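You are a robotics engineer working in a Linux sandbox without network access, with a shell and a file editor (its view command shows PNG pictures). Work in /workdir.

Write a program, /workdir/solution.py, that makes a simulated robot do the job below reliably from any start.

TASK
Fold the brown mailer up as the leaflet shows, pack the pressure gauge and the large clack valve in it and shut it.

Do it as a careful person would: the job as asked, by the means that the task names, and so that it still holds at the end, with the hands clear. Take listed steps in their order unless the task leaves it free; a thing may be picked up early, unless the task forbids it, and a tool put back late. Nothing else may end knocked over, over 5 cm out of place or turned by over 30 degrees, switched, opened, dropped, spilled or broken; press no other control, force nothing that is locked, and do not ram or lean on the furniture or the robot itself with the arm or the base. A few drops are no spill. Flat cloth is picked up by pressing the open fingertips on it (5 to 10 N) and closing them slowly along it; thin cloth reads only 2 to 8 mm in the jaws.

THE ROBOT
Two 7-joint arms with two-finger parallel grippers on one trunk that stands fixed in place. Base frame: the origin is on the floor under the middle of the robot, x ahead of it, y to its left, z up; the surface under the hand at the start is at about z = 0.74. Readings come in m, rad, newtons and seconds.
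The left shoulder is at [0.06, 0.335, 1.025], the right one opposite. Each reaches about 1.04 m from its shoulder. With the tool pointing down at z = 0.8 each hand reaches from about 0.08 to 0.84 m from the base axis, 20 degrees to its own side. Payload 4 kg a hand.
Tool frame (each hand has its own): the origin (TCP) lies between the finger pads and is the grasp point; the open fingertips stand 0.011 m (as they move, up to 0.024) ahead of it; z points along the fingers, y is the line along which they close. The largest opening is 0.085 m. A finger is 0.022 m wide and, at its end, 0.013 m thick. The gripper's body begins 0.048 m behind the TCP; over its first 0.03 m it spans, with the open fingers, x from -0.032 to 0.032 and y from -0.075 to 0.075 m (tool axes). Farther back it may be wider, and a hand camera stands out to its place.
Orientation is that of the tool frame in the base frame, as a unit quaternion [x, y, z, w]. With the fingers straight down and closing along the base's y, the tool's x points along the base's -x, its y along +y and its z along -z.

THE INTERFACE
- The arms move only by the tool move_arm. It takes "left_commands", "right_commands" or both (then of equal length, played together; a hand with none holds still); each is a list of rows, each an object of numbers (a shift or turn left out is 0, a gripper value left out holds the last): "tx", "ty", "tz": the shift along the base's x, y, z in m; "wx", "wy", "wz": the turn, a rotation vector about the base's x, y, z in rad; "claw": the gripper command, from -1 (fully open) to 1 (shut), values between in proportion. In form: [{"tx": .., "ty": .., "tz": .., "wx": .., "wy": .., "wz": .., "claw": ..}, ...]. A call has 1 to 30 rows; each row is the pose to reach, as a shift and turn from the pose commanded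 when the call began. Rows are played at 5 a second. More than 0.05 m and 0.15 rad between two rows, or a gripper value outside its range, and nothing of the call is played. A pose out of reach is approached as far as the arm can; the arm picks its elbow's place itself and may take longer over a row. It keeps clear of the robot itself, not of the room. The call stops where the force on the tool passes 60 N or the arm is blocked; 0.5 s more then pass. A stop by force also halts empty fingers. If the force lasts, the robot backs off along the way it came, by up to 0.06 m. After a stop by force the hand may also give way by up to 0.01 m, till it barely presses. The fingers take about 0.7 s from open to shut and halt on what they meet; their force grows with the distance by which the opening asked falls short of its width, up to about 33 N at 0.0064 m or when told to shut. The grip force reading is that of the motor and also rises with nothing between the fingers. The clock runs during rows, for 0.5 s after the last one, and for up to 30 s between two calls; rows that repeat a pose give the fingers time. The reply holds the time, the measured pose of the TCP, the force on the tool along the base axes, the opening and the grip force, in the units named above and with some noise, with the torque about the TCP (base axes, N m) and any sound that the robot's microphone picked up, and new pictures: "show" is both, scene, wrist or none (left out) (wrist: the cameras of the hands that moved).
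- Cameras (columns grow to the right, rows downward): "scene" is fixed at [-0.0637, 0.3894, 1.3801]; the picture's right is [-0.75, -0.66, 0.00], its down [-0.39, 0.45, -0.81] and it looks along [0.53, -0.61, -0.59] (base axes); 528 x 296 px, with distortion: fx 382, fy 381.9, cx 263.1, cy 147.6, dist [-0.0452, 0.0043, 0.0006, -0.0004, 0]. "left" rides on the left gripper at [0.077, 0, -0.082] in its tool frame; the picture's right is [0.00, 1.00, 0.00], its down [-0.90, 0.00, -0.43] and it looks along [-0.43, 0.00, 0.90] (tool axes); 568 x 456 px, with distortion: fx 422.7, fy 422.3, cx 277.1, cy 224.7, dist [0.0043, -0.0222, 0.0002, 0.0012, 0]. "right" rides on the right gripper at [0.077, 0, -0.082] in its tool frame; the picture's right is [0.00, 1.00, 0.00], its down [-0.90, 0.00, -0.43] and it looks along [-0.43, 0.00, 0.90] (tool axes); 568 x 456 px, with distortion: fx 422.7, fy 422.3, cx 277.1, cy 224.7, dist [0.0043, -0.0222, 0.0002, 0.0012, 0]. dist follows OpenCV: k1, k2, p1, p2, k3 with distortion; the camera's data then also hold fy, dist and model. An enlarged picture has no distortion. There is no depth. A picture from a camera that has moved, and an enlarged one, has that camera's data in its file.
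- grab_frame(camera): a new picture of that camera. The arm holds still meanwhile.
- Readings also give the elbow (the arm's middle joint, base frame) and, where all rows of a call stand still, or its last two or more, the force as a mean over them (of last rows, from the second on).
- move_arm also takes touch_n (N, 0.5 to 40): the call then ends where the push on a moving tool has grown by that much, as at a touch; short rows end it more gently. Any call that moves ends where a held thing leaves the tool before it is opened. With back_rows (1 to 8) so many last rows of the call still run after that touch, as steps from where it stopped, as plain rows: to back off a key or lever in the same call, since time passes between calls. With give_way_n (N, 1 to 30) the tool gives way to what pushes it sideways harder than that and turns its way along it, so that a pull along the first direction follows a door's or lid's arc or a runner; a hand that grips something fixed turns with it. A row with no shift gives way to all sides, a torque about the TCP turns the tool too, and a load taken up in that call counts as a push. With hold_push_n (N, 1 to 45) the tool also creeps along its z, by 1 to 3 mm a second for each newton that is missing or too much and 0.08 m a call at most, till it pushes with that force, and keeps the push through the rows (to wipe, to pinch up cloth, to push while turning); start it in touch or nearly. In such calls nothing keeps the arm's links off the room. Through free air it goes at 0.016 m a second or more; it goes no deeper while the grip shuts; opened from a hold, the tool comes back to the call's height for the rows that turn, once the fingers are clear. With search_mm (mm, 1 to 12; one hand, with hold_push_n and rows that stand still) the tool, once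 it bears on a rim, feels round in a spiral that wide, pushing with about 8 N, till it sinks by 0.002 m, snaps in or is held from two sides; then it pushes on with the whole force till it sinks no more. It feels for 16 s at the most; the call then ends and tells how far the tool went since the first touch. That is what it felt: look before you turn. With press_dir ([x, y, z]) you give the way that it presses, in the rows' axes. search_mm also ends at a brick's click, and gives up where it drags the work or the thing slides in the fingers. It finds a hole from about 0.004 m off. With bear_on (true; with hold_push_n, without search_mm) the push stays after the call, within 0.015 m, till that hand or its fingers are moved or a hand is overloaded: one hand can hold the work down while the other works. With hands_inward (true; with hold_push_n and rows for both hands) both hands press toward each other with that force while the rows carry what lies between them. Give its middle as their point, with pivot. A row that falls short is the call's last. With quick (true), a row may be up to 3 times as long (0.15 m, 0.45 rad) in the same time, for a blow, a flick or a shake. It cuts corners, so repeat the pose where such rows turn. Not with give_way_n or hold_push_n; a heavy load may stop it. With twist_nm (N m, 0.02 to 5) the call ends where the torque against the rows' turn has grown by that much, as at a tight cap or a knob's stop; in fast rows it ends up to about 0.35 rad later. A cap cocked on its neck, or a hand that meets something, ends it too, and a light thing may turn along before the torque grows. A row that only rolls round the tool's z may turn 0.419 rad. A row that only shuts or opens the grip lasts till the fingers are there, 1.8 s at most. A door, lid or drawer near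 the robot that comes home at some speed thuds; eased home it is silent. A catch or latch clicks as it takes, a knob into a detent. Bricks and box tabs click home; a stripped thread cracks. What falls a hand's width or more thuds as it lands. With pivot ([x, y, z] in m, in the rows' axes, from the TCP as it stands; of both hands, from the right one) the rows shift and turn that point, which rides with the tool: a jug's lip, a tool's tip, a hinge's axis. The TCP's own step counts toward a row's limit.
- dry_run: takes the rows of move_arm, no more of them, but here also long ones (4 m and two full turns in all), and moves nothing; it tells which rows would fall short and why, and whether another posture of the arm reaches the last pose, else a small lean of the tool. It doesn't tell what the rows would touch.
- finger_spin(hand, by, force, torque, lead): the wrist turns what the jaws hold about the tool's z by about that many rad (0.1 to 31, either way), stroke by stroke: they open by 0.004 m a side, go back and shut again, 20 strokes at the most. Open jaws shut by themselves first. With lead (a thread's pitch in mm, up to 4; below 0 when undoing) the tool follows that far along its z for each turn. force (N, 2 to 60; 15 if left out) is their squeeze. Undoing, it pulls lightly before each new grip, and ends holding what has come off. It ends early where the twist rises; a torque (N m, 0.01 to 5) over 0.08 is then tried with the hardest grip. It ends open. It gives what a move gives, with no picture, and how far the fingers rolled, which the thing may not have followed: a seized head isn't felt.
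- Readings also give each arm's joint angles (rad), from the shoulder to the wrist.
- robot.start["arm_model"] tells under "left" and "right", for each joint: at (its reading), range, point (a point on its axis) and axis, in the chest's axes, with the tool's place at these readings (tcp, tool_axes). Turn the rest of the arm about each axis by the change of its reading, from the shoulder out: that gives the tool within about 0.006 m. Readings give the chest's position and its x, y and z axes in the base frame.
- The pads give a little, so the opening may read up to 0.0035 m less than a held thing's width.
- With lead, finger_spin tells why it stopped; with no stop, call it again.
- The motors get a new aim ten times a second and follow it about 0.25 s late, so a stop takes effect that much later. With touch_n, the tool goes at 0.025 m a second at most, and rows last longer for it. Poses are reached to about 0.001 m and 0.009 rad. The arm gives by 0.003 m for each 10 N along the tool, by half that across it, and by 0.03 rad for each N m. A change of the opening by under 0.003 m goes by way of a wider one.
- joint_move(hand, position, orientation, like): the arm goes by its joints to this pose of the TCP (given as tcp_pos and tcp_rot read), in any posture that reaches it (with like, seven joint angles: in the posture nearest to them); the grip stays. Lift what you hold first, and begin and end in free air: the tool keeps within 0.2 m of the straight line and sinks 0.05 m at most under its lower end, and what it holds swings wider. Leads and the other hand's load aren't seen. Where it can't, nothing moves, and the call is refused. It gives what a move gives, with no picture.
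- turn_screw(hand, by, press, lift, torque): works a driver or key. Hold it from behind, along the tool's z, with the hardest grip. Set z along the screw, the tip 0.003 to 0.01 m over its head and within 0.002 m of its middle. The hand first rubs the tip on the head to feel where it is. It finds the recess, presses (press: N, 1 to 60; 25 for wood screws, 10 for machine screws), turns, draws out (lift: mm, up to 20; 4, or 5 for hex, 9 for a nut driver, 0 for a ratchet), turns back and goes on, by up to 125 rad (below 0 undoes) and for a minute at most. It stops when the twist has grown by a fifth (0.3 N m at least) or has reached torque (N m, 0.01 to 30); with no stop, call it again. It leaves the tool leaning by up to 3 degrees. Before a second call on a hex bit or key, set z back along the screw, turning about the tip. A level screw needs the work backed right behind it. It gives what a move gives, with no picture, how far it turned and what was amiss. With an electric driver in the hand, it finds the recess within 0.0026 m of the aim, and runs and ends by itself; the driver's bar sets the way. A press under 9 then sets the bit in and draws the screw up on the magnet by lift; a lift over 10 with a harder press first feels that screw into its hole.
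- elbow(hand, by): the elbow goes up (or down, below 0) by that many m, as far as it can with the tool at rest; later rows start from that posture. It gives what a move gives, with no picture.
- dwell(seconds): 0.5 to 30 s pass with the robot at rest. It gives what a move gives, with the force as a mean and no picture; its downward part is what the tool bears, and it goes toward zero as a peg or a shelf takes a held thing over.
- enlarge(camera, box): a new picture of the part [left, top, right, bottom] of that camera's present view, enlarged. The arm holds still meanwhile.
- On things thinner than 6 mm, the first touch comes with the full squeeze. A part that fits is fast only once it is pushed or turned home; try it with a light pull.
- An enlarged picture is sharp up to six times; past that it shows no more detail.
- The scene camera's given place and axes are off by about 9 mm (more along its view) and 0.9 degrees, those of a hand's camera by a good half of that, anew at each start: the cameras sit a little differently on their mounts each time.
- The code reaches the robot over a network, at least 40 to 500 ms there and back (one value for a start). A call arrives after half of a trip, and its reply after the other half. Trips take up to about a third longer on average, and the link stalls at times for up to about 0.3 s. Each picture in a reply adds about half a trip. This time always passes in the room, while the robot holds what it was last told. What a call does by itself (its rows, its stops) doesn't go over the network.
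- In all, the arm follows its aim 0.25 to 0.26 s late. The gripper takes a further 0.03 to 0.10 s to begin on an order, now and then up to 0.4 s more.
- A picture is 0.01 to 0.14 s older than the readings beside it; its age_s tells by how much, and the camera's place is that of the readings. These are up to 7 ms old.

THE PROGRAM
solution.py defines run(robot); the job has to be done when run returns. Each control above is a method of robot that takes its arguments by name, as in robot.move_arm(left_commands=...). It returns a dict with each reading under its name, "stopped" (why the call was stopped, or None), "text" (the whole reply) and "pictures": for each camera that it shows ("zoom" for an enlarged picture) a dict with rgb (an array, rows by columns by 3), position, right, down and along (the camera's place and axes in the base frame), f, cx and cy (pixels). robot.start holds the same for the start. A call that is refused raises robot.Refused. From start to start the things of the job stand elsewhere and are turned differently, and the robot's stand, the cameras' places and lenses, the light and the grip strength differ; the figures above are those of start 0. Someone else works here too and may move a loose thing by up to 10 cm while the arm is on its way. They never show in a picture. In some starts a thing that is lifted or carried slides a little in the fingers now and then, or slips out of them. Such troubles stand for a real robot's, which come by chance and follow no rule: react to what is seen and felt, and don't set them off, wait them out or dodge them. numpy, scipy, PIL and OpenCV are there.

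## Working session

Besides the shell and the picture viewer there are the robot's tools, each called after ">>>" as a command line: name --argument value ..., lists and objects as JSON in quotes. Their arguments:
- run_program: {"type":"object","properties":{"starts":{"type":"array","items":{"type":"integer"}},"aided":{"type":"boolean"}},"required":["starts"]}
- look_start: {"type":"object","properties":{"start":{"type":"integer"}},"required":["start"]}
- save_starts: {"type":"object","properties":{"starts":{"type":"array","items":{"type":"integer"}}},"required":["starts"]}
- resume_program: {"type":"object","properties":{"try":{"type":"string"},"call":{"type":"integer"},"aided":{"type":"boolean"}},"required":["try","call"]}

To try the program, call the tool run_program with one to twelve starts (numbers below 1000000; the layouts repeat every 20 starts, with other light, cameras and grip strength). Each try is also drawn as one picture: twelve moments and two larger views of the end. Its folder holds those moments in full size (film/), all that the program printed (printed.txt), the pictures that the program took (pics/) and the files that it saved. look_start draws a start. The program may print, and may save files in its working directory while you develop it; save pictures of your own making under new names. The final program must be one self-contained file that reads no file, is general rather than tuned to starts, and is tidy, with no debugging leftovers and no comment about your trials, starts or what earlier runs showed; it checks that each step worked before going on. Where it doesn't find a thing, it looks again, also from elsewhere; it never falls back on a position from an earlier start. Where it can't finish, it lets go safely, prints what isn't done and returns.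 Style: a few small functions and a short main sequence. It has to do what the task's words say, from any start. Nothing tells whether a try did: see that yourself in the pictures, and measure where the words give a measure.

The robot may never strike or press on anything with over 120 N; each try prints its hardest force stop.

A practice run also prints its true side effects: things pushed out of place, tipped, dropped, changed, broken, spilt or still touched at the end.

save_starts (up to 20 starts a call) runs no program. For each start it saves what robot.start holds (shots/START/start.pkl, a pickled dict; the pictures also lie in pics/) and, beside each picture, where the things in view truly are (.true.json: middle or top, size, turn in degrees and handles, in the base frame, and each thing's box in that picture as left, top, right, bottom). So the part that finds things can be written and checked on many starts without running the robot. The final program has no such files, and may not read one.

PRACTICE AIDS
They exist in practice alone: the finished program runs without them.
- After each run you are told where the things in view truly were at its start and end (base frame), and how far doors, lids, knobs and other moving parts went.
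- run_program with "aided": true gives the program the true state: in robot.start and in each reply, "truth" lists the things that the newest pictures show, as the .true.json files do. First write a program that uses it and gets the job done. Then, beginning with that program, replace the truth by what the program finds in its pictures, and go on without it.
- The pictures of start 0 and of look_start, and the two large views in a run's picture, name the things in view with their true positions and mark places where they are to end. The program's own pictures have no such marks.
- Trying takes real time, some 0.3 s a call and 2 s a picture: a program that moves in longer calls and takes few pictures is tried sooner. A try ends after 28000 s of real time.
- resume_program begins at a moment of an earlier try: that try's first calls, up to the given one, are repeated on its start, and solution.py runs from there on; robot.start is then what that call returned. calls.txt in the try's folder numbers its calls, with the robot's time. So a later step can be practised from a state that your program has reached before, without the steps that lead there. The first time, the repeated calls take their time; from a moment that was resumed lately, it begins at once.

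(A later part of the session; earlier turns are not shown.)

```bash
cd /workdir; cat src/b_eyes.py
```

```text
# ---------------------------------------------------------------- seeing

# Right half of the blank: each panel's parent, the place of its crease, and its corners. The lid lies toward +Y.
PANELS = {
    'floor': (None, None, [(0, -51.5), (83.5, -51.5), (83.5, 51.5), (0, 51.5)]),
    'front': ('floor', (0, -51.5), [(0, -51.5), (81, -51.5), (81, -112.4), (0, -112.4)]),
    'back': ('floor', (0, 51.5), [(0, 51.5), (81, 51.5), (81, 112.4), (0, 112.4)]),
    'lid': ('back', (0, 112.4), [(0, 112.4), (72, 112.4), (72, 212), (0, 212)]),
    'tuck': ('lid', (0, 212), [(0, 212), (68, 212), (67.5, 247), (63, 259), (50, 266.4), (0, 266.4)]),
    'wing': ('lid', (72, 0), [(72, 113), (85, 117), (100, 128), (124, 157), (124, 187), (72, 206)]),
    'front ear': ('front', (80, 0), [(80, -54), (127.3, -54), (127.3, -94), (104, -108.5), (80, -110)]),
    'back ear': ('back', (80, 0), [(80, 54), (127.3, 54), (127.3, 94), (104, 108.5), (80, 110)]),
    'outer': ('floor', (83.5, 0), [(83.5, -53), (144.5, -53), (144.5, 53), (83.5, 53)]),
    'strip': ('outer', (144.5, 0), [(144.5, -49), (151, -49), (151, 49), (144.5, 49)]),
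    'inner': ('strip', (151, 0), [(151, -49), (210, -46), (210, 46), (151, 49)]),
}
FLAT = {}
WALLS = {'front': 87, 'back': 87, 'front ear': 85, 'back ear': 85}
TRAY = {'front': 85, 'back': 85, 'front ear': 90, 'back ear': 90, 'outer': 90, 'strip': 90, 'inner': 90}
FLAPS = {**TRAY, 'wing': 95, 'tuck': 60}
SHUT = {**TRAY, 'back': 91, 'lid': 90, 'wing': 90, 'tuck': 90}

# Each thing's width across its x, and its look from above: discs and bars, each with its pinkness and warmth over wood.
THINGS = {
    'clack valve': (33, [((-16, -21), (3, 21), (0, 0.25)), ((3, -4), (17, 4), (-0.35, 0.55))]),
    'pressure gauge': (38, [((-4, -32), (4, 0), (-0.3, 0.5)), ((0, 0), 19, (-0.2, 0.3)), ((0, 0), 17, (0.13, -0.35))]),
}

CELL = 4
PLAN = np.stack([*np.meshgrid(np.arange(0, 960, CELL), np.arange(-720, 560, CELL)), np.zeros((320, 240))], -1)


def panels(angles):
    """Yields each panel's name and the corners of its two faces, with the creases at these angles."""
    for name, (_, _, corners) in PANELS.items():
        faces, link = np.array([(x, y, z) for z in (0, 3) for x, y in corners], float), name
        while link != 'floor':
            parent, crease, _ = PANELS[link]
            fold, pivot = turn(*np.cross(unit([*crease, 0]), UP) * angles.get(link, 0)), vec(*crease, 1.5)
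            faces, link = fold.apply(faces - pivot) + pivot, parent
        for s in (-1, 1):
            yield name, (faces * [s, 1, 1]).reshape(2, -1, 3)


def cells(points):
    """Columns and rows in the plan of the table."""
    return np.int32(np.round((np.asarray(points)[..., :2] - PLAN[0, 0, :2]) / CELL))


def cover(*poses):
    """The cells of the plan that the flat blank covers in these poses."""
    mask = np.zeros(PLAN.shape[:2], np.uint8)
    for _, faces in panels(FLAT):
        for pose in poses:
            cv2.fillConvexPoly(mask, cells(placed(pose, faces[0])), 1)
    return mask


def distance_from(mask):
    return CELL * cv2.distanceTransform(np.uint8(mask == 0), cv2.DIST_L2, 5)


def slopes(image):
    return np.nan_to_num(np.stack(np.gradient(cv2.GaussianBlur(np.float32(image), (0, 0), 1), axis=(0, 1)), -1))


class Camera:
    """What is learnt about a hand's camera: how it sits on its mount, and how the table's wood looks to it."""

    def __init__(self):
        self.mount, self.wood = np.zeros(6), None


class View:
    """A picture as pinkness, warmth and brightness. The first two don't change in shadow."""

    def __init__(self, picture, camera):
        self.lens, self.camera = picture, camera
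        self.position = 1000 * vec(*picture['position']) - TABLE * UP
        self.axes = np.array([picture[k] for k in ('right', 'down', 'along')], float).T
        light = np.log(cv2.GaussianBlur(picture['rgb'].astype(np.float32), (0, 0), 0.8) + 2)
        self.colour = light @ np.float32([[1, 1, 1 / 3], [-2, 0, 1 / 3], [1, -1, 1 / 3]])

    def project(self, points):
        lens, mount = self.lens, self.camera.mount
        p = turn(*mount[3:]).apply((points.reshape(-1, 3) - self.position) @ self.axes - mount[:3])
        x, y = np.clip(p[:, :2].T / np.maximum(p[:, 2], 1), -1.2, 1.2)
        (k1, k2, p1, p2, k3), r2 = lens['dist'], x * x + y * y
        k = 1 + r2 * (k1 + r2 * (k2 + r2 * k3))
        u = lens['cx'] + lens['f'] * (x * k + 2 * p1 * x * y + p2 * (r2 + 2 * x * x))
        v = lens['cy'] + lens['fy'] * (y * k + 2 * p2 * x * y + p1 * (r2 + 2 * y * y))
        return np.stack([u, v], -1).reshape(*points.shape[:-1], 2)

    def at(self, pixels):
        return cv2.remap(self.colour, np.float32(pixels), None, cv2.INTER_LINEAR, borderValue=[np.nan] * 3)

    def plan(self):
        return self.at(self.project(PLAN))

    def mask(self, pose, parts, scale=1):
        mask = np.zeros(scale * np.array(self.colour.shape[:2]), np.uint8)
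        for _, faces in parts:
            corners = self.project(placed(pose, faces.reshape(-1, 3)))
            cv2.fillConvexPoly(mask, cv2.convexHull(np.int32(16 * scale * corners)), 1, shift=4)
        return mask

    def outline(self, pose, angles, names):
        """Points of the named panels that lie on the mailer's outline here, with their pixels and outward normals."""
        parts = list(panels(angles))
        sides = [side for name, faces in parts if name in names
                 for side in zip(faces.reshape(-1, 3), np.roll(faces, 1, 1).reshape(-1, 3))]
        points, along = np.array([(a + unit(b - a) * t, unit(b - a)) for a, b in sides
                                  for t in np.arange(3, norm(b - a) - 2, 6)]).transpose(1, 0, 2)
        pixels, mask = self.project(placed(pose, points)), self.mask(pose, parts, 2)
        normals = (self.project(placed(pose, points + along)) - pixels)[:, ::-1] * [1, -1]
        normals /= norm(normals, axis=1, keepdims=True) + 1e-9

        def covered(d):
            return cv2.remap(mask, np.float32(2 * (pixels + d * normals))[None], None, cv2.INTER_NEAREST)[0] > 0

        normals[~covered(-3)] *= -1
        keep = covered(-3) & ~covered(1.2) & ~covered(8)
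        return points[keep], pixels[keep], normals[keep]

    def edges(self, pose, angles, names, reach):
        """Moves each point of the outline, by up to reach pixels, to the step from pink card to yellow wood."""
        points, pixels, normals = self.outline(pose, angles, names)
        if len(points) == 0:
            return points, pixels, normals
        offsets = np.arange(-reach - 5, reach + 5.1, 0.5)
        lines = pixels[:, None] + normals[:, None] * offsets[:, None]
        across = np.mean([self.at(lines + d * normals[:, None, ::-1] * [1, -1]) for d in (-2, 0, 2)], 0)
        step = cv2.filter2D(across, -1, np.float32([[1] * 10 + [0] + [-1] * 10]) / 10)[:, 10:-10]
        score = np.nan_to_num(step[..., 0] * (abs(step[..., 1]) < 0.25) * (abs(step[..., 2]) < 0.9))
        found = np.isfinite(step).all((1, 2)) & (score.max(1) > 0.05)
        return points[found], (pixels + normals * offsets[10 + score.argmax(1), None])[found], normals[found]

    def left_behind(self, pose, before, after):
        """The names of the panels whose former place still shows card."""
        pink, warm, bright = np.moveaxis(cv2.blur(self.colour, (5, 5)) - self.camera.wood, 2, 0)
        card = (pink > 0.06) & (abs(warm) < 0.25) & (bright > -1.2)
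        bare = cv2.dilate(self.mask(pose, panels(after)), np.ones((15, 15))) == 0
        places = [(part[0], bare & (self.mask(pose, [part]) > 0)) for part in panels(before)]
        return {name for name, place in places if place.sum() > 150 and card[place].mean() > 0.7}

    def find(self, name):
        """The best match for a thing that lies on wood or card: its score, place and yaw."""
        x, y = np.meshgrid(np.arange(-150, 550, 2), np.arange(-400, 400, 2))
        ahead = np.degrees(np.arctan2(*self.axes[1::-1, 2]))
        grid = placed((*self.position[:2], ahead), np.dstack([x, y, 0 * x + 10]))
        colour = np.float32(self.at(self.project(grid)) - self.camera.wood)[..., :2]
        strange = cv2.blur(np.float32(~(abs(colour[..., 1]) < 0.3)), (41, 41))[20:-20, 20:-20]
        colour, best = np.clip(np.nan_to_num(colour), -0.6, 0.6), (0, None, 0)
        for yaw in range(0, 360, 8):
            score = cv2.matchTemplate(colour, sketch(name, yaw), cv2.TM_CCOEFF_NORMED) * (strange < 0.35)
            row, column = np.unravel_index(score.argmax(), score.shape)
            if score.max() > best[0]:
                best = score.max(), grid[row + 20, column + 20] * LEVEL, ahead + yaw
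        return best


def sketch(name, yaw):
    image = np.zeros((82, 82, 2), np.float32)
    for start, end, colour in THINGS[name][1]:
        draw = cv2.circle if np.isscalar(end) else cv2.rectangle
        draw(image, np.add(start, 41), end if np.isscalar(end) else np.add(end, 41), colour, -1)
    image = cv2.warpAffine(image, cv2.getRotationMatrix2D((41, 41), -yaw, 1), (82, 82))
    return cv2.resize(image, (41, 41), interpolation=cv2.INTER_AREA)


def search(views):
    """The pose at which the flat blank's outline best matches the steps in pinkness on the table."""
    field, found = 0, []
    for view in views:
        slope = slopes(view.plan())
        calm = (norm(slope[:, :, 1], axis=2) < 0.05) & (norm(slope[:, :, 2], axis=2) < 0.12)
        field = field + np.clip(slope[:, :, 0], -0.04, 0.04) * calm[..., None]
    for yaw in range(-180, 180, 4):
        shape = slopes(cover((*PLAN[70, 70, :2], yaw))[:141, :141])
        score = cv2.matchTemplate(np.float32(field), shape, cv2.TM_CCORR)
        row, column = np.unravel_index(score.argmax(), score.shape)
        found.append((score.max(), *PLAN[row + 70, column + 70, :2], yaw))
    return vec(*max(found)[1:])


def fit(views, pose, angles=FLAT, names=PANELS, cameras=()):
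    """Fits the mailer's pose, and the cameras' mounts, to its outline; also counts the points that agree."""
    for reach in (28, 14, 7, 4):
        marks, guess = [(view, *view.edges(pose, angles, names, reach)) for view in views], pose

        def misses(x):
            for k, camera in enumerate(cameras):
                camera.mount = x[3 + 6 * k:9 + 6 * k].copy()
            return np.concatenate([np.sum((view.project(placed(x, points)) - pixels) * normals, 1)
                                   for view, points, pixels, normals in marks if len(points)]
                                  + [camera.mount / [3, 3, 4, 0.4, 0.4, 0.4] for camera in cameras]
                                  + [(x[:3] - guess) / [30, 30, 8]])

        x = least_squares(misses, np.concatenate([pose, *[c.mount for c in cameras]]), loss='cauchy', f_scale=reach / 5).x
        pose, agreeing = x[:3], np.sum(abs(misses(x)) < 2)
    return pose, agreeing
```

```bash
cd /workdir; cat dev/core.py; echo -------; cat dev/steps.py
```

```text
import numpy as np
from scipy.spatial.transform import Rotation as Rot

HANDS = ('left', 'right')
SIDE = {'left': -1, 'right': 1}
HAND = {-1: 'left', 1: 'right'}
SHOULDER = {'left': np.array([60., 335, 1025]), 'right': np.array([60., -335, 1025])}
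DOWN = Rot.from_quat([0, 1, 0, 0])
UP = np.array([0., 0, 1])


def vec(*a):
    return np.array(a, float)


def unit(v):
    return np.asarray(v, float) / np.linalg.norm(v)


def turn(x=0., y=0., z=0.):
    return Rot.from_rotvec([x, y, z], degrees=True)


def sind(a):
    return np.sin(np.radians(a))


def cosd(a):
    return np.cos(np.radians(a))


def tool(spin=0., lx=0., ly=0.):
    """Tool axes in the box frame. Spin 0 closes along X with the camera in front; the wrist leans toward +X, +Y."""
    return turn(-ly, lx) * turn(z=90 + spin) * DOWN


def tip(gap=0., x=0., y=0., back=0.):
    """A point at the fingers' ends, in tool axes."""
    return vec(x, y, 24 - 13 * (gap / 85) ** 2 - back)


def lean_and_spin(hand, R):
    """Splits an orientation into a lean and a spin that lies within the wrist's range."""
    z = -R.apply(UP)
    axis = np.cross(UP, z)
    lean = axis / max(np.linalg.norm(axis), 1e-9) * np.degrees(np.arccos(np.clip(z[2], -1, 1)))
    spin = (turn(*lean).inv() * R * DOWN.inv()).as_rotvec(degrees=True)[2]
    low = -40 if hand == 'left' else -320
    return vec(lean[0], lean[1], (spin - low) % 360 + low)


class Arms:
    """Moves points of the tools along paths given in a frame on the table (mm, degrees)."""

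    def __init__(self, robot):
        self.robot, self.reply = robot, robot.start
        self.origin, self.axes = vec(0, 0, 740), turn(z=-90)
        self.aim = {h: self.measured(h) for h in HANDS}

    def set_frame(self, x, y, yaw):
        self.origin, self.axes = vec(x, y, self.origin[2]), turn(z=yaw)

    def measured(self, hand):
        return 1000 * vec(*self.reply[hand + '_tcp_pos']), Rot.from_quat(self.reply[hand + '_tcp_rot'])

    def gap(self, hand):
        return 1000 * self.reply[hand + '_finger_gap']

    def force(self, hand):
        return self.axes.inv().apply(self.reply[hand + '_ft_force'])

    def where(self, hand, point=tip(), aimed=False):
        p, R = self.aim[hand] if aimed else self.measured(hand)
        return self.axes.inv().apply(p + R.apply(point) - self.origin), self.axes.inv() * R

    def steps(self, hand, poses, point, pace, gap=None):
        """Cuts a path into rows: poses of the TCP in the base frame."""
        p0, R0 = self.aim[hand]
        a, q0, rows = p0 + R0.apply(point), lean_and_spin(hand, R0), []
        for p, R in poses:
            b, q1 = self.origin + self.axes.apply(p), lean_and_spin(hand, self.axes * R)
            n = int(max(np.linalg.norm(b - a) / pace, np.linalg.norm(q1 - q0) / 8, 0.5)) + 1
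            for k in np.arange(1, n + 1) / n:
                q = q0 + (q1 - q0) * k
                Rk = turn(q[0], q[1]) * turn(z=q[2]) * DOWN
                rows.append((a + (b - a) * k - Rk.apply(point), Rk, gap))
            a, q0 = b, q1
        return rows

    def play(self, rows, **options):
        """Plays rows for one or both hands; False if they were stopped or fell short."""
        count = max(map(len, rows.values()))
        rows = {h: r + r[-1:] * (count - len(r)) for h, r in rows.items()}
        for first in range(0, count, 30):
            commands = {}
            for h in rows:
                p0, R0 = self.aim[h]
                commands[h + '_commands'] = [
                    dict(zip(('tx', 'ty', 'tz', 'wx', 'wy', 'wz', 'claw'),
                             map(float, [*(p - p0) / 1000, *(R * R0.inv()).as_rotvec(),
                                         *([] if gap is None else [np.clip(1 - gap / 42.5, -1, 1)])])))
                    for p, R, gap in rows[h][first:first + 30]]
            self.reply = self.robot.move_arm(**commands, **options)
            self.trace(commands, options)
            ok = not self.reply['stopped']
            for h in rows:
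                self.aim[h] = rows[h][first:first + 30][-1][:2]
                ok = ok and ('hold_push_n' in options or 'out of reach' not in self.reply['text'])
            if not ok or 'hold_push_n' in options:
                self.aim.update({h: self.measured(h) for h in rows})
            if not ok:
                return False
        return True

    def trace(self, commands, options):
        pass

    def path(self, hand, poses, point=tip(), gap=None, pace=40., press=None, **options):
        if press is not None:
            options.update(hold_push_n=float(np.linalg.norm(press)), press_dir=list(self.axes.apply(unit(press))))
        return self.play({hand: self.steps(hand, poses, point, pace, gap)}, **options)

    def go(self, hand, p, R=None, point=tip(), rest=0, **options):
        R = self.where(hand, aimed=True)[1] if R is None else R
        return self.path(hand, [(vec(*p), R)] * (1 + rest), point, **options)

    def shift(self, hand, d, **options):
        return self.go(hand, self.where(hand, aimed=True)[0] + d, **options)

    def settle(self, hand):
        """Takes the measured pose for the aim; a push leaves the two apart."""
        self.aim[hand] = self.measured(hand)
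-------

def both(g, poses, gaps={}, point=tip(), pace=40., **o):
    rows={h:g.steps(h,p,point,pace,gaps.get(h)) for h,p in poses.items()}
    return g.play(rows,**o)

def cage_move(g, goal):
    """goal: x,y,yaw in base frame"""
    x,y=g.origin[:2]; yaw=g.axes.as_euler('zyx',degrees=True)[0]
    pins={'right':vec(144,-70,0),'left':vec(-144,70,0)}
    R=turn(z=-90)*tool(0); spin={'right':turn(z=-30)*R,'left':turn(z=30)*R}
    def at(t,z):
        o=vec(x,y,0)+t*vec(goal[0]-x,goal[1]-y,0); a=turn(z=yaw+t*(goal[2]-yaw))
        return {h:(o+a.apply(pins[h])+[0,0,z],spin[h]) for h in HANDS}
    g.set_frame(0,0,0)
    both(g,{h:[at(0,100)[h],at(0,15)[h]] for h in HANDS},{h:0 for h in HANDS})
    n=int(max(np.hypot(goal[0]-x,goal[1]-y)/15,abs(goal[2]-yaw)/5))+1
    both(g,{h:[at(0,0.5)[h]]*2+[at(t,0.5)[h] for t in np.arange(1,n+1)/n] for h in HANDS})
    both(g,{h:[at(1,100)[h]] for h in HANDS})

def hold_flap(g,s):
    h=HAND[s]; R=tool(-90*s,45*s); P=tip(85)
    g.path(h,[(vec(s*165,0,120),R),(vec(s*146,0,18),R)],P,gap=80)
    g.go(h,[s*146,0,4],R,P,touch_n=3)
    g.shift(h,[0,0,0],rest=5,press=[0,0,-35],bear_on=True)

def on_panel(hinge,out,r,a,under=1.5):
    """point on the outer face of a panel r from its hinge, raised by a"""
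    out=vec(*out)
    return vec(*hinge)+[0,0,1.5]+r*(out*cosd(a)+UP*sind(a))+under*(out*sind(a)-UP*cosd(a))

def bear(g,h,n,comp):
    d=g.axes.inv().apply(SHOULDER[h]-g.measured(h)[0])*[1,1,0]
    d=unit(d)*comp-UP
    g.shift(h,[0,0,0],rest=5,press=n*unit(d),bear_on=True)

def hold_floor(g,x,y,ly=0,n=38):
    h='left'; R=tool(0,-32,ly); P=tip(y=7.5)
    g.path(h,[(vec(x-30,y,110),R),(vec(x,y,14),R)],P,gap=0)
    g.go(h,[x,y,0],R,P,touch_n=3)
    bear(g,h,n,0.35); g.say('hold',h,P)

def arc(out,length,a):
    return length*(vec(*out)*cosd(a)+UP*sind(a))

def lift_edge(g,h,edge,out,length,R,P,gap,push,top):
    out=vec(*out); edge=vec(*edge); start=edge+8*out
    g.path(h,[(start+60*UP,R),(start+8*UP,R)],P,gap=gap)
    g.path(h,[(start,R)]*2+[(edge+2*out,R)],P)
    g.shift(h,[0,0,0],rest=3,press=-push*out); g.say('edge',h,P)
    for a0 in range(0,top,18):
        a1=min(top,a0+18)
        p=g.where(h,P,True)[0]
        g.path(h,[(p+arc(out,length,a)-arc(out,length,a0),R) for a in np.linspace(a0,a1,7)[1:]],P,pace=7,press=-arc(out,push,a0+4)); g.say('lifted',h,P)
    p=g.where(h,P,True)[0]
    g.path(h,[(edge+arc(out,length+10,a)-length*out,R) for a in (top-8,top*0.6,top/3,top/3)],P,pace=25); g.settle(h); g.say('released',h,P)

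def push_edge(g,h,edge,out,length,R,P,rest,push=4):
    out=vec(*out); edge=vec(*edge); low=max(2,length*sind(rest)-25)*UP
    g.path(h,[(edge+8*out+low+20*UP,R),(edge+8*out+low,R),(edge+2*out+low,R)],P,pace=25)
    g.shift(h,[0,0,0],rest=5,press=-push*out); g.say('edge',h,P)
    p=g.where(h,P,True)[0]
    g.path(h,[(p+arc(out,length,a)-arc(out,length,rest),R) for a in np.linspace(rest,45,8)[1:]],P,pace=10,press=-push*out); g.say('45',h,P)

def crease_back(g):
    lift_edge(g,'right',(-22,-112,0),(0,-1,0),163,tool(0),tip(x=-11),0,12,54)

def overbend(g,h,X,e,R,P,goal=147):
    at=lambda a,r=50:(on_panel((X,e*51.5,0),(0,e,0),r,a),R)
    g.path(h,[at(135),at(150),at(150)],P,pace=4)
    p=g.where(h,P)[0]; a=np.degrees(np.arctan2(p[2]-1.5,e*p[1]-51.5))+1.7
    g.path(h,[at(150+np.clip(goal-a,0,8))],P,pace=4); g.reply=g.robot.dwell(seconds=8); g.say('stop from %.0f'%a,h,P,loud=True)

def front_wall(g):
    h='right'; R=tool(0); P=tip(x=-11); X=24
    lift_edge(g,h,(X,-112,0),(0,-1,0),60,R,P,0,16,36)
    push_edge(g,h,(X,-112,0),(0,-1,0),60,R,P,13)
    if g.A['F']<30: return False
    R=tool(0,15); X=55
    at=lambda a,r=50:(on_panel((X,-51.5,0),(0,-1,0),r,a),R)
    g.path(h,[(vec(35,-75,31),tool(0,6)),(vec(X,-45,32),R),at(122,46),at(133)],P,pace=12); overbend(g,h,X,-1,R,P)
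    g.path(h,[at(130),at(110),(vec(X,-80,50),R),(vec(X,-85,90),R)],P,pace=15); g.say('off',h,P,loud=True)
    return True

def back_wall(g):
    h='right'; R=tool(-180); P=tip(x=-11); X=-40; hinge=vec(X,51.5,1.5); out=(0,1,0)
    rest=g.A['B']
    g.path(h,[(vec(60,100,160),tool(-90)),(vec(X,272,130),R)],P)
    low=max(2,212*sind(rest)-34)
    g.path(h,[(vec(X,272,low),R),(hinge+arc(out,212,rest)*[1,1,0]+[0,3,low-1.5],R)],P); g.say('behind',h,P)
    def at(a):
        if a>90: return on_panel((X+(a-90)*0.4,51.5,0),out,np.interp(a,[90,97,105,115,122,130],[205,150,125,100,75,50]),a)
        return hinge+arc(out,211,a)-UP*np.interp(a,[rest,rest+10,88],[34,28,8])
    for lo,hi in ((rest,rest+15),(rest+17,50),(52,70),(72,90),(92,105),(107,128)):
        g.path(h,[(at(a),R) for a in np.linspace(lo,hi,8)],P); g.say('to %d'%hi,h,P)
    overbend(g,h,X+18,1,R,P)
    g.path(h,[(at(a),R) for a in (140,128,122,115,105,97,90)]+[(vec(X,170,205),R),(vec(X,170,260),R)],P); g.say('off',h,P,loud=True)
    return True

def leave(g,h,d,comp=0.35):
    away=g.axes.inv().apply(SHOULDER[h]-g.measured(h)[0])*[1,1,0]
    goal=g.where(h)[0]+45*unit(UP-comp*unit(away))
    if not g.go(h,goal,pace=15,rest=1): g.go(h,goal,pace=15,rest=1)
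    g.settle(h)
    g.shift(h,d)

def ear(g,s,e):
    h=HAND[s]; K='F B '+h[0]+'fe '+h[0]+'be'
    def at(a):
        r=np.interp(a,[40,90],[43,38])
        return vec(s*(80+r*cosd(a)),e*(53-r*sind(a)),np.interp(a,[100,140],[14,15.5])),tool(-90*s,s*np.interp(a,[100,140],[45,55]))
    g.path(h,[(vec(s*175,e*90,70),at(0)[1]),(vec(s*120,e*88,14),at(0)[1])]+[at(a) for a in np.arange(-35,10,7)],gap=0); g.say('ear a',h,keys=K)
    g.path(h,[at(a) for a in np.linspace(14,143,14)]+[at(143)]*15); g.say('ear b',h,keys=K,loud=True)
    g.path(h,[at(a) for a in np.arange(130,40,-15)]+[(vec(s*140,e*25,30),at(0)[1])]); g.say('off',h,keys=K)
    if e<0: g.go(h,(s*175,e*25,70))
    assert g.A[h[0]+'fb'[e>0]+'e']>60

def ears(g,s):
    h=HAND[s]; R=tool(-90*s,45*s); P=tip(24); K='F B '+h[0]+'fe '+h[0]+'be'
    ear(g,s,-1); ear(g,s,1)
    g.path(h,[(vec(s*135,0,20),R)]*2,P,gap=24)
    g.path(h,[(vec(s*84,0,15),R)]*2,P,pace=10); g.say('ear trim',h,P,keys=K,loud=True)
    g.path(h,[(vec(s*110,0,18),R),(vec(s*165,0,70),R)],P,pace=12); g.say('off',h,P,keys=K,loud=True)

def jaws(g,keys,sides=(-1,1),pace=8.,**o):
    """keys: X,z of the outer pad's tip edge, lean, gap, Y, tilt; first key = where we are"""
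    keys=np.array([(*k,0,0)[:6] for k in keys],float); path=[]
    for a,b in zip(keys,keys[1:]):
        n=int(np.max(abs(b-a)/[pace,pace,5,9,pace,5]))+1
        path+=list(a+(b-a)*(np.arange(1,n+1)/n)[:,None])
    gap=keys[0][3]; rows={HAND[s]:[] for s in sides}
    for X,z,lean,want,y,tilt in path:
        if abs(want-gap)>=3.5 or want==0: gap=want
        for s in sides:
            R=tool(0,s*lean,-tilt); w=max(gap,3)
            p=vec(s*X,y,z)-R.apply(tip(w,y=-s*w/2))
            rows[HAND[s]].append((g.origin+g.axes.apply(p),g.axes*R,gap))
    return g.play(rows,**o)

def outer(g,s):
    h=HAND[s]; w=g.gap(h)
    return g.where(h,tip(w,y=-s*w/2))[0]

def tell(g,tag,keys='F B lo lt li ro rt ri'):
    g.say(tag,quiet=True)
    print('#%d'%(len(g.log)-1),tag,' '.join('%.1f,%.1f/%.1f f%.1f,%.1f'%(*outer(g,s)[[0,2]],g.gap(HAND[s]),*g.force(HAND[s])[[0,2]]) for s in (-1,1)),'|',' '.join('%s=%.0f'%(k,g.A.get(k,0)) for k in keys.split()),'t%.0f box %.0f,%.0f,%.0f/%.0f'%(g.reply['time'],*g.bp[0],g.bp[1]))

def vee(B,A):
    """key from the inner contact B and outer contact A"""
    d=vec(*A)-vec(*B)
    return (A[0],A[1],np.degrees(np.arctan2(-d[1],d[0])),np.hypot(*d))

def span(g): return np.mean([s*outer(g,s)[0] for s in (-1,1)])

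def beside(g):
    both(g,{HAND[s]:[(vec(s*178,0,100),tool(0,s*4))] for s in (-1,1)},{h:85 for h in HANDS},tip(85))
    jaws(g,[(220,95,4,85),(219,8,4,85)],pace=30)
    jaws(g,[(219,8,4,85),(219,0,4,85),(219,0,4,85),(213,0,4,85)])

def raise_sides(g):
    IN=dict(hold_push_n=5.5,hands_inward=True)
    jaws(g,[(213,0,4,85)]*7,**IN); X=span(g)
    jaws(g,[(X+58*(cosd(a)-1),68*sind(a),4,85) for a in np.linspace(0,40,14)],**IN); tell(g,'lift'); X=span(g)
    jaws(g,[(X,43.7,4,85),(X-8,49,4,85),(X-14,52,4,85)],pace=4); tell(g,'lift'); X=span(g)
    assert min(g.A['lt'],g.A['rt'])>7
    jaws(g,[(X,52,4,85),(203,46,4,85),(214,35,10,70),(222,18,20,45),(220,4,20,45)]); tell(g,'released')
    jaws(g,[(220,3,20,45),(205,3,20,45),(195.3,16,24,45),(183.3,29,28,45),(170.3,38.4,30,45)],pace=6); tell(g,'57')
    jaws(g,[(170.3,38.4,30,45),(147,30,0,30),(147,30,0,0),(147,30,0,0),(147,30,0,0)]); tell(g,'pinch')
    link=lambda a:(147+59*(cosd(a)-cosd(7)),30+59*(sind(a)-sind(7)),0,0)
    jaws(g,[link(a) for a in np.linspace(7,30,6)]); tell(g,'link')
    jaws(g,[link(a) for a in np.linspace(30,66,7)]+[link(66)]*5); tell(g,'link')
    jaws(g,[link(a) for a in np.linspace(66,34,5)]); tell(g,'back')
    X,z=link(34)[:2]
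    jaws(g,[(X,z,0,0),(X+30,z+6,0,60),(X+30,z+6,0,60),(X+45,125,5,60)],pace=15); tell(g,'open')
    jaws(g,[(X+45,125,5,60),(235,110,25,60),(225,30,33,60)],pace=20)

def C(phi,r=40): return (77.5+r*cosd(phi)+1.5*sind(phi),63+r*sind(phi)-1.5*cosd(phi))

def trim(g):
    h='left'; R=tool(0); X=-35
    g.path(h,[(vec(-150,-70,130),tool(45,-20)),(vec(X,-98,110),R),(vec(X,-95,45),R)],gap=0)
    g.path(h,[(vec(X,-75,45),R),(vec(X,-62,45),R),(vec(X,-62,45),R)],pace=6); g.say('trimF',h,keys='F B',loud=True)
    g.path(h,[(vec(X,-90,45),R),(vec(X,-90,100),R),(vec(X,-40,240),R),(vec(X,160,240),R),(vec(X,160,185),R)])
    g.path(h,[(vec(X,90,188),R),(vec(X,53,195),R),(vec(X,53,195),R)],pace=12); g.say('trimB',h,keys='F B L T',loud=True)
    g.path(h,[(vec(X,95,195),R),(vec(X,95,245),R),(vec(-170,20,245),R),(vec(-178,0,130),R)])

def sure(g,keys,sides,**o):
    for k in range(3):
        if jaws(g,keys,sides=sides,**o): return True
        keys=keys[-1:]*3

def roll(g):
    Y=lambda P:[(*p,-8) for p in P]
    up=Y([(225,30,33,60),(150,24,48,60),(115,32,48,60),(86,44,48,60)])
    jaws(g,up+up[-1:]); tell(g,'up')
    path=Y([(86,44,48,60),vee(C(165),(85.5,44)),vee(C(180),(85,42)),vee(C(200),(85,36))])
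    sure(g,path+path[-1:],(-1,1)); tell(g,'200')
    path=Y([vee(C(200),(85,36)),vee(C(220,46),(85,28)),vee(C(237,52),(85,17)),(85,11,0,27),(85,8,0,20),(85,8,0,14),(85,8,0,9),(85,8,0,0)])
    for s in (-1,1):
        k=HAND[s][0]; K='F B %so %st %si'%(k,k,k)
        for i in range(len(path)-1):
            sure(g,path[i:i+2]+path[i+1:i+2],(s,)); tell(g,'in%d'%i,K)
        sure(g,Y([(85,8,0,9),(90,8,0,22),(90,8,0,22),(90,8,0,22)]),(s,)); tell(g,'open',K)
        if g.A[k+'t']+g.A[k+'i']<172: return
        sure(g,Y([(90,8,0,22),(90,80,0,22)]),(s,),pace=20)
        h=HAND[s]; g.path(h,[(vec(s*80,-8,76),tool(0))]*3,gap=0); g.go(h,[s*80,-8,60],touch_n=15); g.say('seat',h,keys=K,loud=True)
        g.go(h,[s*80,-8,80]); g.go(h,[s*190,-8,130],tool(0,s*15))
    return True
```

```bash
cd /workdir; cat dev/lid.py; echo ------; cat dev/g2.py; echo ------; cat dev/g3.py; echo ------; cat dev/dbg.py
```

```text
def lidpt(g,X,s,w=0,th=0):
    th=th-g.lean
    return vec(X,g.hinge-s*sind(th)-w*cosd(th),62.4+s*cosd(th)-w*sind(th))

def tuckpt(g,X,r,tau,th=0,out=1.5):
    return lidpt(g,X,99.6+r*cosd(tau)+out*sind(tau),r*sind(tau)-out*cosd(tau),th)

def wingpt(g,s,a,r=38,up=48):
    return lidpt(g,s*(72+r*cosd(a)),up,r*sind(a))

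def pack(g,name,X,k):
    h='left'; x=g.things[name]; g.say('see',h,quiet=True)
    p=g.axes.inv().apply(1000*vec(*x['centre'])-g.origin)*[1,1,0]
    spin=(x['yaw']+90+90*k+30)%180-30-(g.axes.as_euler('zyx',degrees=True)[0]+90)
    R=tool(spin); w=1000*x['size'][k]; P=tip(w)
    g.path(h,[(p+120*UP,R),(p+30*UP,R)],P,gap=w+26)
    g.go(h,p+3.5*UP,R,P,pace=15,rest=1)
    g.go(h,p+3.5*UP,R,P,gap=0,rest=3); w=g.gap(h)
    R1=tool(0,-np.sign(X)*8,-2); q=vec(X,-3,0)
    ok=g.path(h,[(p+28*UP,R),(vec(-150,-5,28),tool(0)),(vec(-140,-5,80),tool(0)),(q+80*UP,R1),(q+25*UP,R1)],P,pace=25)
    print('   gap',w,g.gap(h),ok)
    if g.gap(h)<w-8:
        g.shift(h,[0,0,120]); g.go(h,[-200,0,200],tool(0),gap=60); g.reply=g.robot.move_arm(left_commands=[{}],show='both'); g.absorb(); return False
    g.go(h,q+8*UP,R1,P,pace=6,rest=1); g.say('down',h,P,keys='F B L',loud=True)
    g.go(h,q+8*UP,R1,P,gap=w+8,rest=2)
    g.path(h,[(q+90*UP,R1),(vec(-150,-20,130),tool(0))],P)
    print('   item',g.axes.inv().apply(1000*vec(*g.things[name]['centre'])-g.origin),g.things[name].get('tilt'))
    return True

def flaps(g):
    K='F B L T lw rw'
    g.hinge=51.5+61*cosd(g.A['B']); g.lean=90-g.A['B']-g.A['L']
    def say(t,h): g.say(t,h,keys=K,loud=True)
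    h='right'; R=tool(-90,45); p=lidpt(g,52,60); ax=R.apply(UP)
    g.path(h,[(vec(200,0,170),tool(-45,30)),(p-90*ax,R)],gap=45); g.path(h,[(p,R)]*2,pace=20); g.path(h,[(p,R)]*3,gap=0)
    h='left'; R=tool(90,-45); P=tip(60,y=34)
    g.path(h,[(vec(-190,20,170),tool(45,-30)),(wingpt(g,-1,-30)+vec(-50,0,50),R),(wingpt(g,-1,-30),R)],P,gap=60)
    g.path(h,[(wingpt(g,-1,a),R) for a in np.linspace(-22,30,8)],P)
    g.path(h,[(wingpt(g,-1,a,up=np.interp(a,[30,125],[48,43])),R) for a in np.linspace(42,125,8)],P)
    p=lidpt(g,-50,43,1)
    g.path(h,[(p,R)]*4,gap=0); say('flat',h)
    h='right'; R=tool(-90,45); p=g.where(h,aimed=True)[0]
    g.path(h,[(p,R)]*3,gap=30)
    for k in range(2):
        if g.go(h,p-100*ax,R): break
    g.path(h,[(wingpt(g,1,-35)+vec(45,0,45),R),(wingpt(g,1,-35),R)],gap=0)
    g.path(h,[(wingpt(g,1,a),R) for a in [*np.linspace(-27,22,8),*np.linspace(34,137,8)]+[137]*14]); say('wing',h)
    g.path(h,[(wingpt(g,1,a),R) for a in np.linspace(120,45,5)]+[(lidpt(g,140,90,35),R)])
    R=tool(0,18); at=lambda t:(tuckpt(g,35,42,t,out=1.5+11*abs(cosd(t))),R)
    g.path(h,[(lidpt(g,140,190,20),tool(-45,30)),(lidpt(g,45,190,-35),R),at(-15)])
    g.path(h,[at(t) for t in [*np.linspace(-8,27,6),*np.linspace(40,112,8)]+[112]*3]); say('tuck',h)
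    g.path(h,[at(t) for t in np.linspace(100,40,5)]+[(lidpt(g,50,180,20),R)]); say('off',h)
    h='left'; R=tool(90,-45); p=lidpt(g,-50,43,14)
    g.path(h,[(p,R)]*3,gap=50)
    for k in range(2):
        if g.go(h,p+vec(-90,-10,50),R,pace=15): break
    g.go(h,[-200,-20,170],tool(135,-30)); say('free',h)

def hold_wall(g):
    h='left'; R=tool(-90,-30); P=tip(30,x=11*np.sign(R.apply([1,0,0])[0]))
    g.path(h,[(vec(-150,-15,140),R),(vec(-77,-15,78),R)],P,gap=30)
    g.go(h,[-77,-15,58],R,P,touch_n=3)
    g.shift(h,[0,0,0],rest=5,press=[0,0,-18],bear_on=True); g.say('hold',h,P,keys='F B L T lw rw',loud=True)

def corner(g,th,tau,lean,G=42,back=0):
    """rear fingertip on the lid such that the front one is on the tuck"""
    d=(G-3)*cosd(180-tau-th+lean)/sind(tau)
    return lidpt(g,32,99.6-d,-1.5-back,th),tool(-90,0,-lean)

def shut(g):
    K='F B L T lw rw'; h='right'; G=42; P=tip(G,y=G/2)
    def say(t): g.say(t,h,P,keys=K,loud=True)
    g.hinge=54; g.lean=0
    p,R=corner(g,-3,110,-8,back=7)
    g.path(h,[(p+65*UP,R)]*2,P,gap=G); g.path(h,[(p,R)]*2,P,pace=8); say('caged')
    at=lambda th:corner(g,th,110,np.interp(th,[0,55],[-8,20]))
    for lo,hi in ((0,25),(28,50),(52,59),(61,66)):
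        g.path(h,[at(th) for th in np.arange(lo,hi+1,2.5)]+[at(hi)],P,pace=8); say('th%d'%hi)
    p=at(66)[0]; R=tool(-90)
    g.path(h,[(p,R)]*2,P,pace=8); say('upright')
    rows=[]
    for gap in (50,58,66,75,85): rows+=[(g.origin+g.axes.apply(p-R.apply(tip(gap,y=gap/2))),g.axes*R,gap)]
    for k in range(2):
        if g.play({h:rows}): break
        rows=rows[-1:]*3
    P=tip(85,y=42.5); say('opened')
    g.path(h,[(lidpt(g,32,s,-1.5,th),R) for th,s in ((70,64),(74,66),(78,68),(82,70),(82,70))],P,pace=4,gap=85); say('82')
    g.go(h,[32,-18,61],R,P,pace=3,touch_n=12); say('down')
    g.reply=g.robot.dwell(seconds=6); say('dwelt')
    g.go(h,[32,-18,72],R,P,pace=3,rest=3); say('eased')
    g.go(h,[32,-18,130],R,P,pace=10,rest=3); say('off')
    leave(g,'left',[-30,0,40],0)
    g.go(h,[60,60,200],tool(0)); g.reply=g.robot.dwell(seconds=5); g.reply=g.robot.move_arm(right_commands=[{}]*5,show='both'); say('end')
------
def walls(g,robot):
    g.mute=True; g.true_frame()
    cage_move(g,(385,-100,-90)); g.true_frame()
    g.go('right',[100,-30,200],tool(0)); g.reply=robot.move_arm(right_commands=[{}],show='both'); g.true_frame()
    hold_floor(g,-22,85); g.true_frame()
    crease_back(g)
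    leave(g,'left',[-20,0,60]); g.say('free'); g.true_frame()
    hold_floor(g,24,25); g.true_frame()
    if not front_wall(g): return
    leave(g,'left',[-70,0,110]); g.true_frame()
    hold_flap(g,-1); g.true_frame()
    if g.A['F']<75: return
    if not back_wall(g): return
    g.path('right',[(vec(150,170,260),tool(-120,20)),(vec(220,0,150),tool(-90,45))]); g.true_frame()
    ears(g,1)
    hold_flap(g,1); leave(g,'left',[-30,0,40],0); g.true_frame()
    ears(g,-1); trim(g)
    leave(g,'right',[30,0,40],0); g.mute=False; g.true_frame(); g.say('walls')
    return True
------
def run(robot):
    g=Dbg(robot)
    if not walls(g,robot): return
    g.mute=True; beside(g); raise_sides(g)
    if not roll(g): return
    g.reply=robot.move_arm(left_commands=[{}],right_commands=[{}],show='both'); g.true_frame()
    for name,X,k in (('large clack valve',27,1),('pressure gauge',-25,0)):
        for t in range(2):
            if g.things[name]['centre'][2]<0.7 or pack(g,name,X,k): break
    g.reply=robot.move_arm(left_commands=[{}],right_commands=[{}],show='both'); g.true_frame()
    flaps(g); g.true_frame(); hold_wall(g); shut(g)
------

import pickle
np.set_printoptions(precision=1, suppress=True, linewidth=160)
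SHORT={'front wall':'F','back wall':'B','lid':'L','tuck flap':'T'}
for sd in ('left','right'):
    for k,v in {'front ear':'fe','back ear':'be','outer wall':'o','wall top':'t','inner wall':'i','lid wing':'w'}.items(): SHORT[sd+' '+k]=sd[0]+v
class Dbg(Arms):
    def __init__(s,robot):
        super().__init__(robot); s.mute=False; s.log=[]; s.A={}; s.bp=(np.zeros(3),0,0); s.calls=0; s.things={}; s.absorb()
    def absorb(s):
        for x in s.reply.get('truth') or []:
            s.things[x['name']]=x
            if x['name'][13:] in SHORT: s.A[SHORT[x['name'][13:]]]=x['now']
        T={SHORT.get(x['name'][13:],x['name']):x for x in s.reply.get('truth') or []}
        for w,e in (('F','fe'),('B','be')):
            E=[T[k+e] for k in 'lr' if k+e in T]
            if w not in T and E and s.A.get(w,90)>50:
                c=1000*vec(*s.things['brown mailer']['centre']); r=turn(z=-s.things['brown mailer']['yaw'])
                s.A[w]=np.degrees(np.arccos(np.clip((np.mean([abs(r.apply(1000*vec(*x['pivot'])-c)[1]) for x in E])-51.5)/31.25,-1,1)))
    def trace(s,commands,options):
        s.calls+=1; s.absorb()
        extra=[l for l in s.reply['text'].split('\n') if l and not l.startswith(('time','left_','right_','chest','left joints','right joints','stopped in','hardest press','stops so far','pictures'))]
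        if extra: print('   TEXT',' '.join(extra)[:230])
        if s.reply['stopped'] and 'changed by as much' not in s.reply['stopped']: print('   stopped:',s.reply['stopped'][:75])
    def say(s,tag,h=None,point=tip(),keys=None,quiet=False,loud=False):
        s.absorb()
        t='%s t%.0f c%d'%(tag,s.reply['time'],s.calls)
        for k in ([h] if h else HANDS):
            t+=' %s %.0f,%.0f,%.1f f %.1f,%.1f,%.1f'%(k[0],*s.where(k,point)[0],*s.force(k))
        x=s.things.get('brown mailer')
        if x: s.bp=(s.axes.inv().apply(1000*vec(*x['centre'])-s.origin)-[0,0,1.3],(x['yaw']-s.axes.as_euler('zyx',degrees=True)[0]+180)%360-180,x['tilt'])
        e=dict(n=len(s.log),tag=tag,A=dict(s.A),pos=s.bp[0],yaw=s.bp[1])
        for k in HANDS:
            p,R=s.where(k,vec(0,0,0)); e[k]=(p/1000,R.as_quat(),s.gap(k)/1000); e[k+'_q']=s.reply[k+'_joint angles']
        s.log.append(e); pickle.dump(s.log,open('log.pkl','wb'))
        if loud or not (quiet or s.mute): print('#%d'%e['n'],t,'|',' '.join('%s=%.0f'%(k,v) for k,v in sorted(s.A.items()) if (k in keys.split() if keys else abs(v)>1.5)),'box %.0f,%.0f,%.0f/%.0f/%d'%(*s.bp[0],s.bp[1],s.bp[2]))
    def true_frame(s):
        s.absorb()
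        P={'front wall':(0,-51.5),'back wall':(0,51.5),'left outer wall':(-84,0),'right outer wall':(84,0)}
        A=[];B=[];yaw=None
        for x in s.reply['truth']:
            if x['name']=='brown mailer': A.append((0,0));B.append(x['centre'][:2]); yaw=x['yaw']
            n=x['name'][13:]
            if n in P: A+=[P[n]];B+=[x['pivot'][:2]]
            if n=='lid' and abs(s.A.get('B',0))<1: A+=[(0,112)];B+=[x['pivot'][:2]]
            for k,sg in (('left',-1),('right',1)):
                if n==k+' inner wall' and abs(s.A.get(k[0]+'o',0))<1: A+=[(sg*151,0)];B+=[x['pivot'][:2]]
        A=np.array(A)@[1,1j];B=1000*np.array(B)@[1,1j]
        r=np.sum((B-B.mean())*np.conj(A-A.mean()))+(1e4*np.exp(1j*np.radians(yaw)) if yaw is not None else 0); r/=abs(r); c=B.mean()-r*A.mean()
        s.set_frame(c.real,c.imag,np.degrees(np.angle(r))); s.mute or print('   frame %.1f %.1f %.1f n%d'%(c.real,c.imag,np.degrees(np.angle(r)),len(A)))
    def zoom(s,p=(0,0,40),half=160):
        c=s.scene if hasattr(s,'scene') else s.robot.grab_frame(camera='scene')['pictures']['scene']; s.scene=c
        d=(s.origin+s.axes.apply(p))/1000-c['position']; z=d@c['along']
        u,v=c['cx']+c['f']*(d@c['right'])/z,c['cy']+c['f']*(d@c['down'])/z; w=c['f']*half/1000/z; h=w*296/528
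        u=np.clip(u,w,528-w); v=np.clip(v,h,296-h)
        return s.robot.enlarge(camera='scene',box=[int(u-w),int(v-h),int(u+w),int(v+h)])
    def joints(s,h): print('   q',h,np.round(s.reply[h+'_joint angles'],2).tolist())
```

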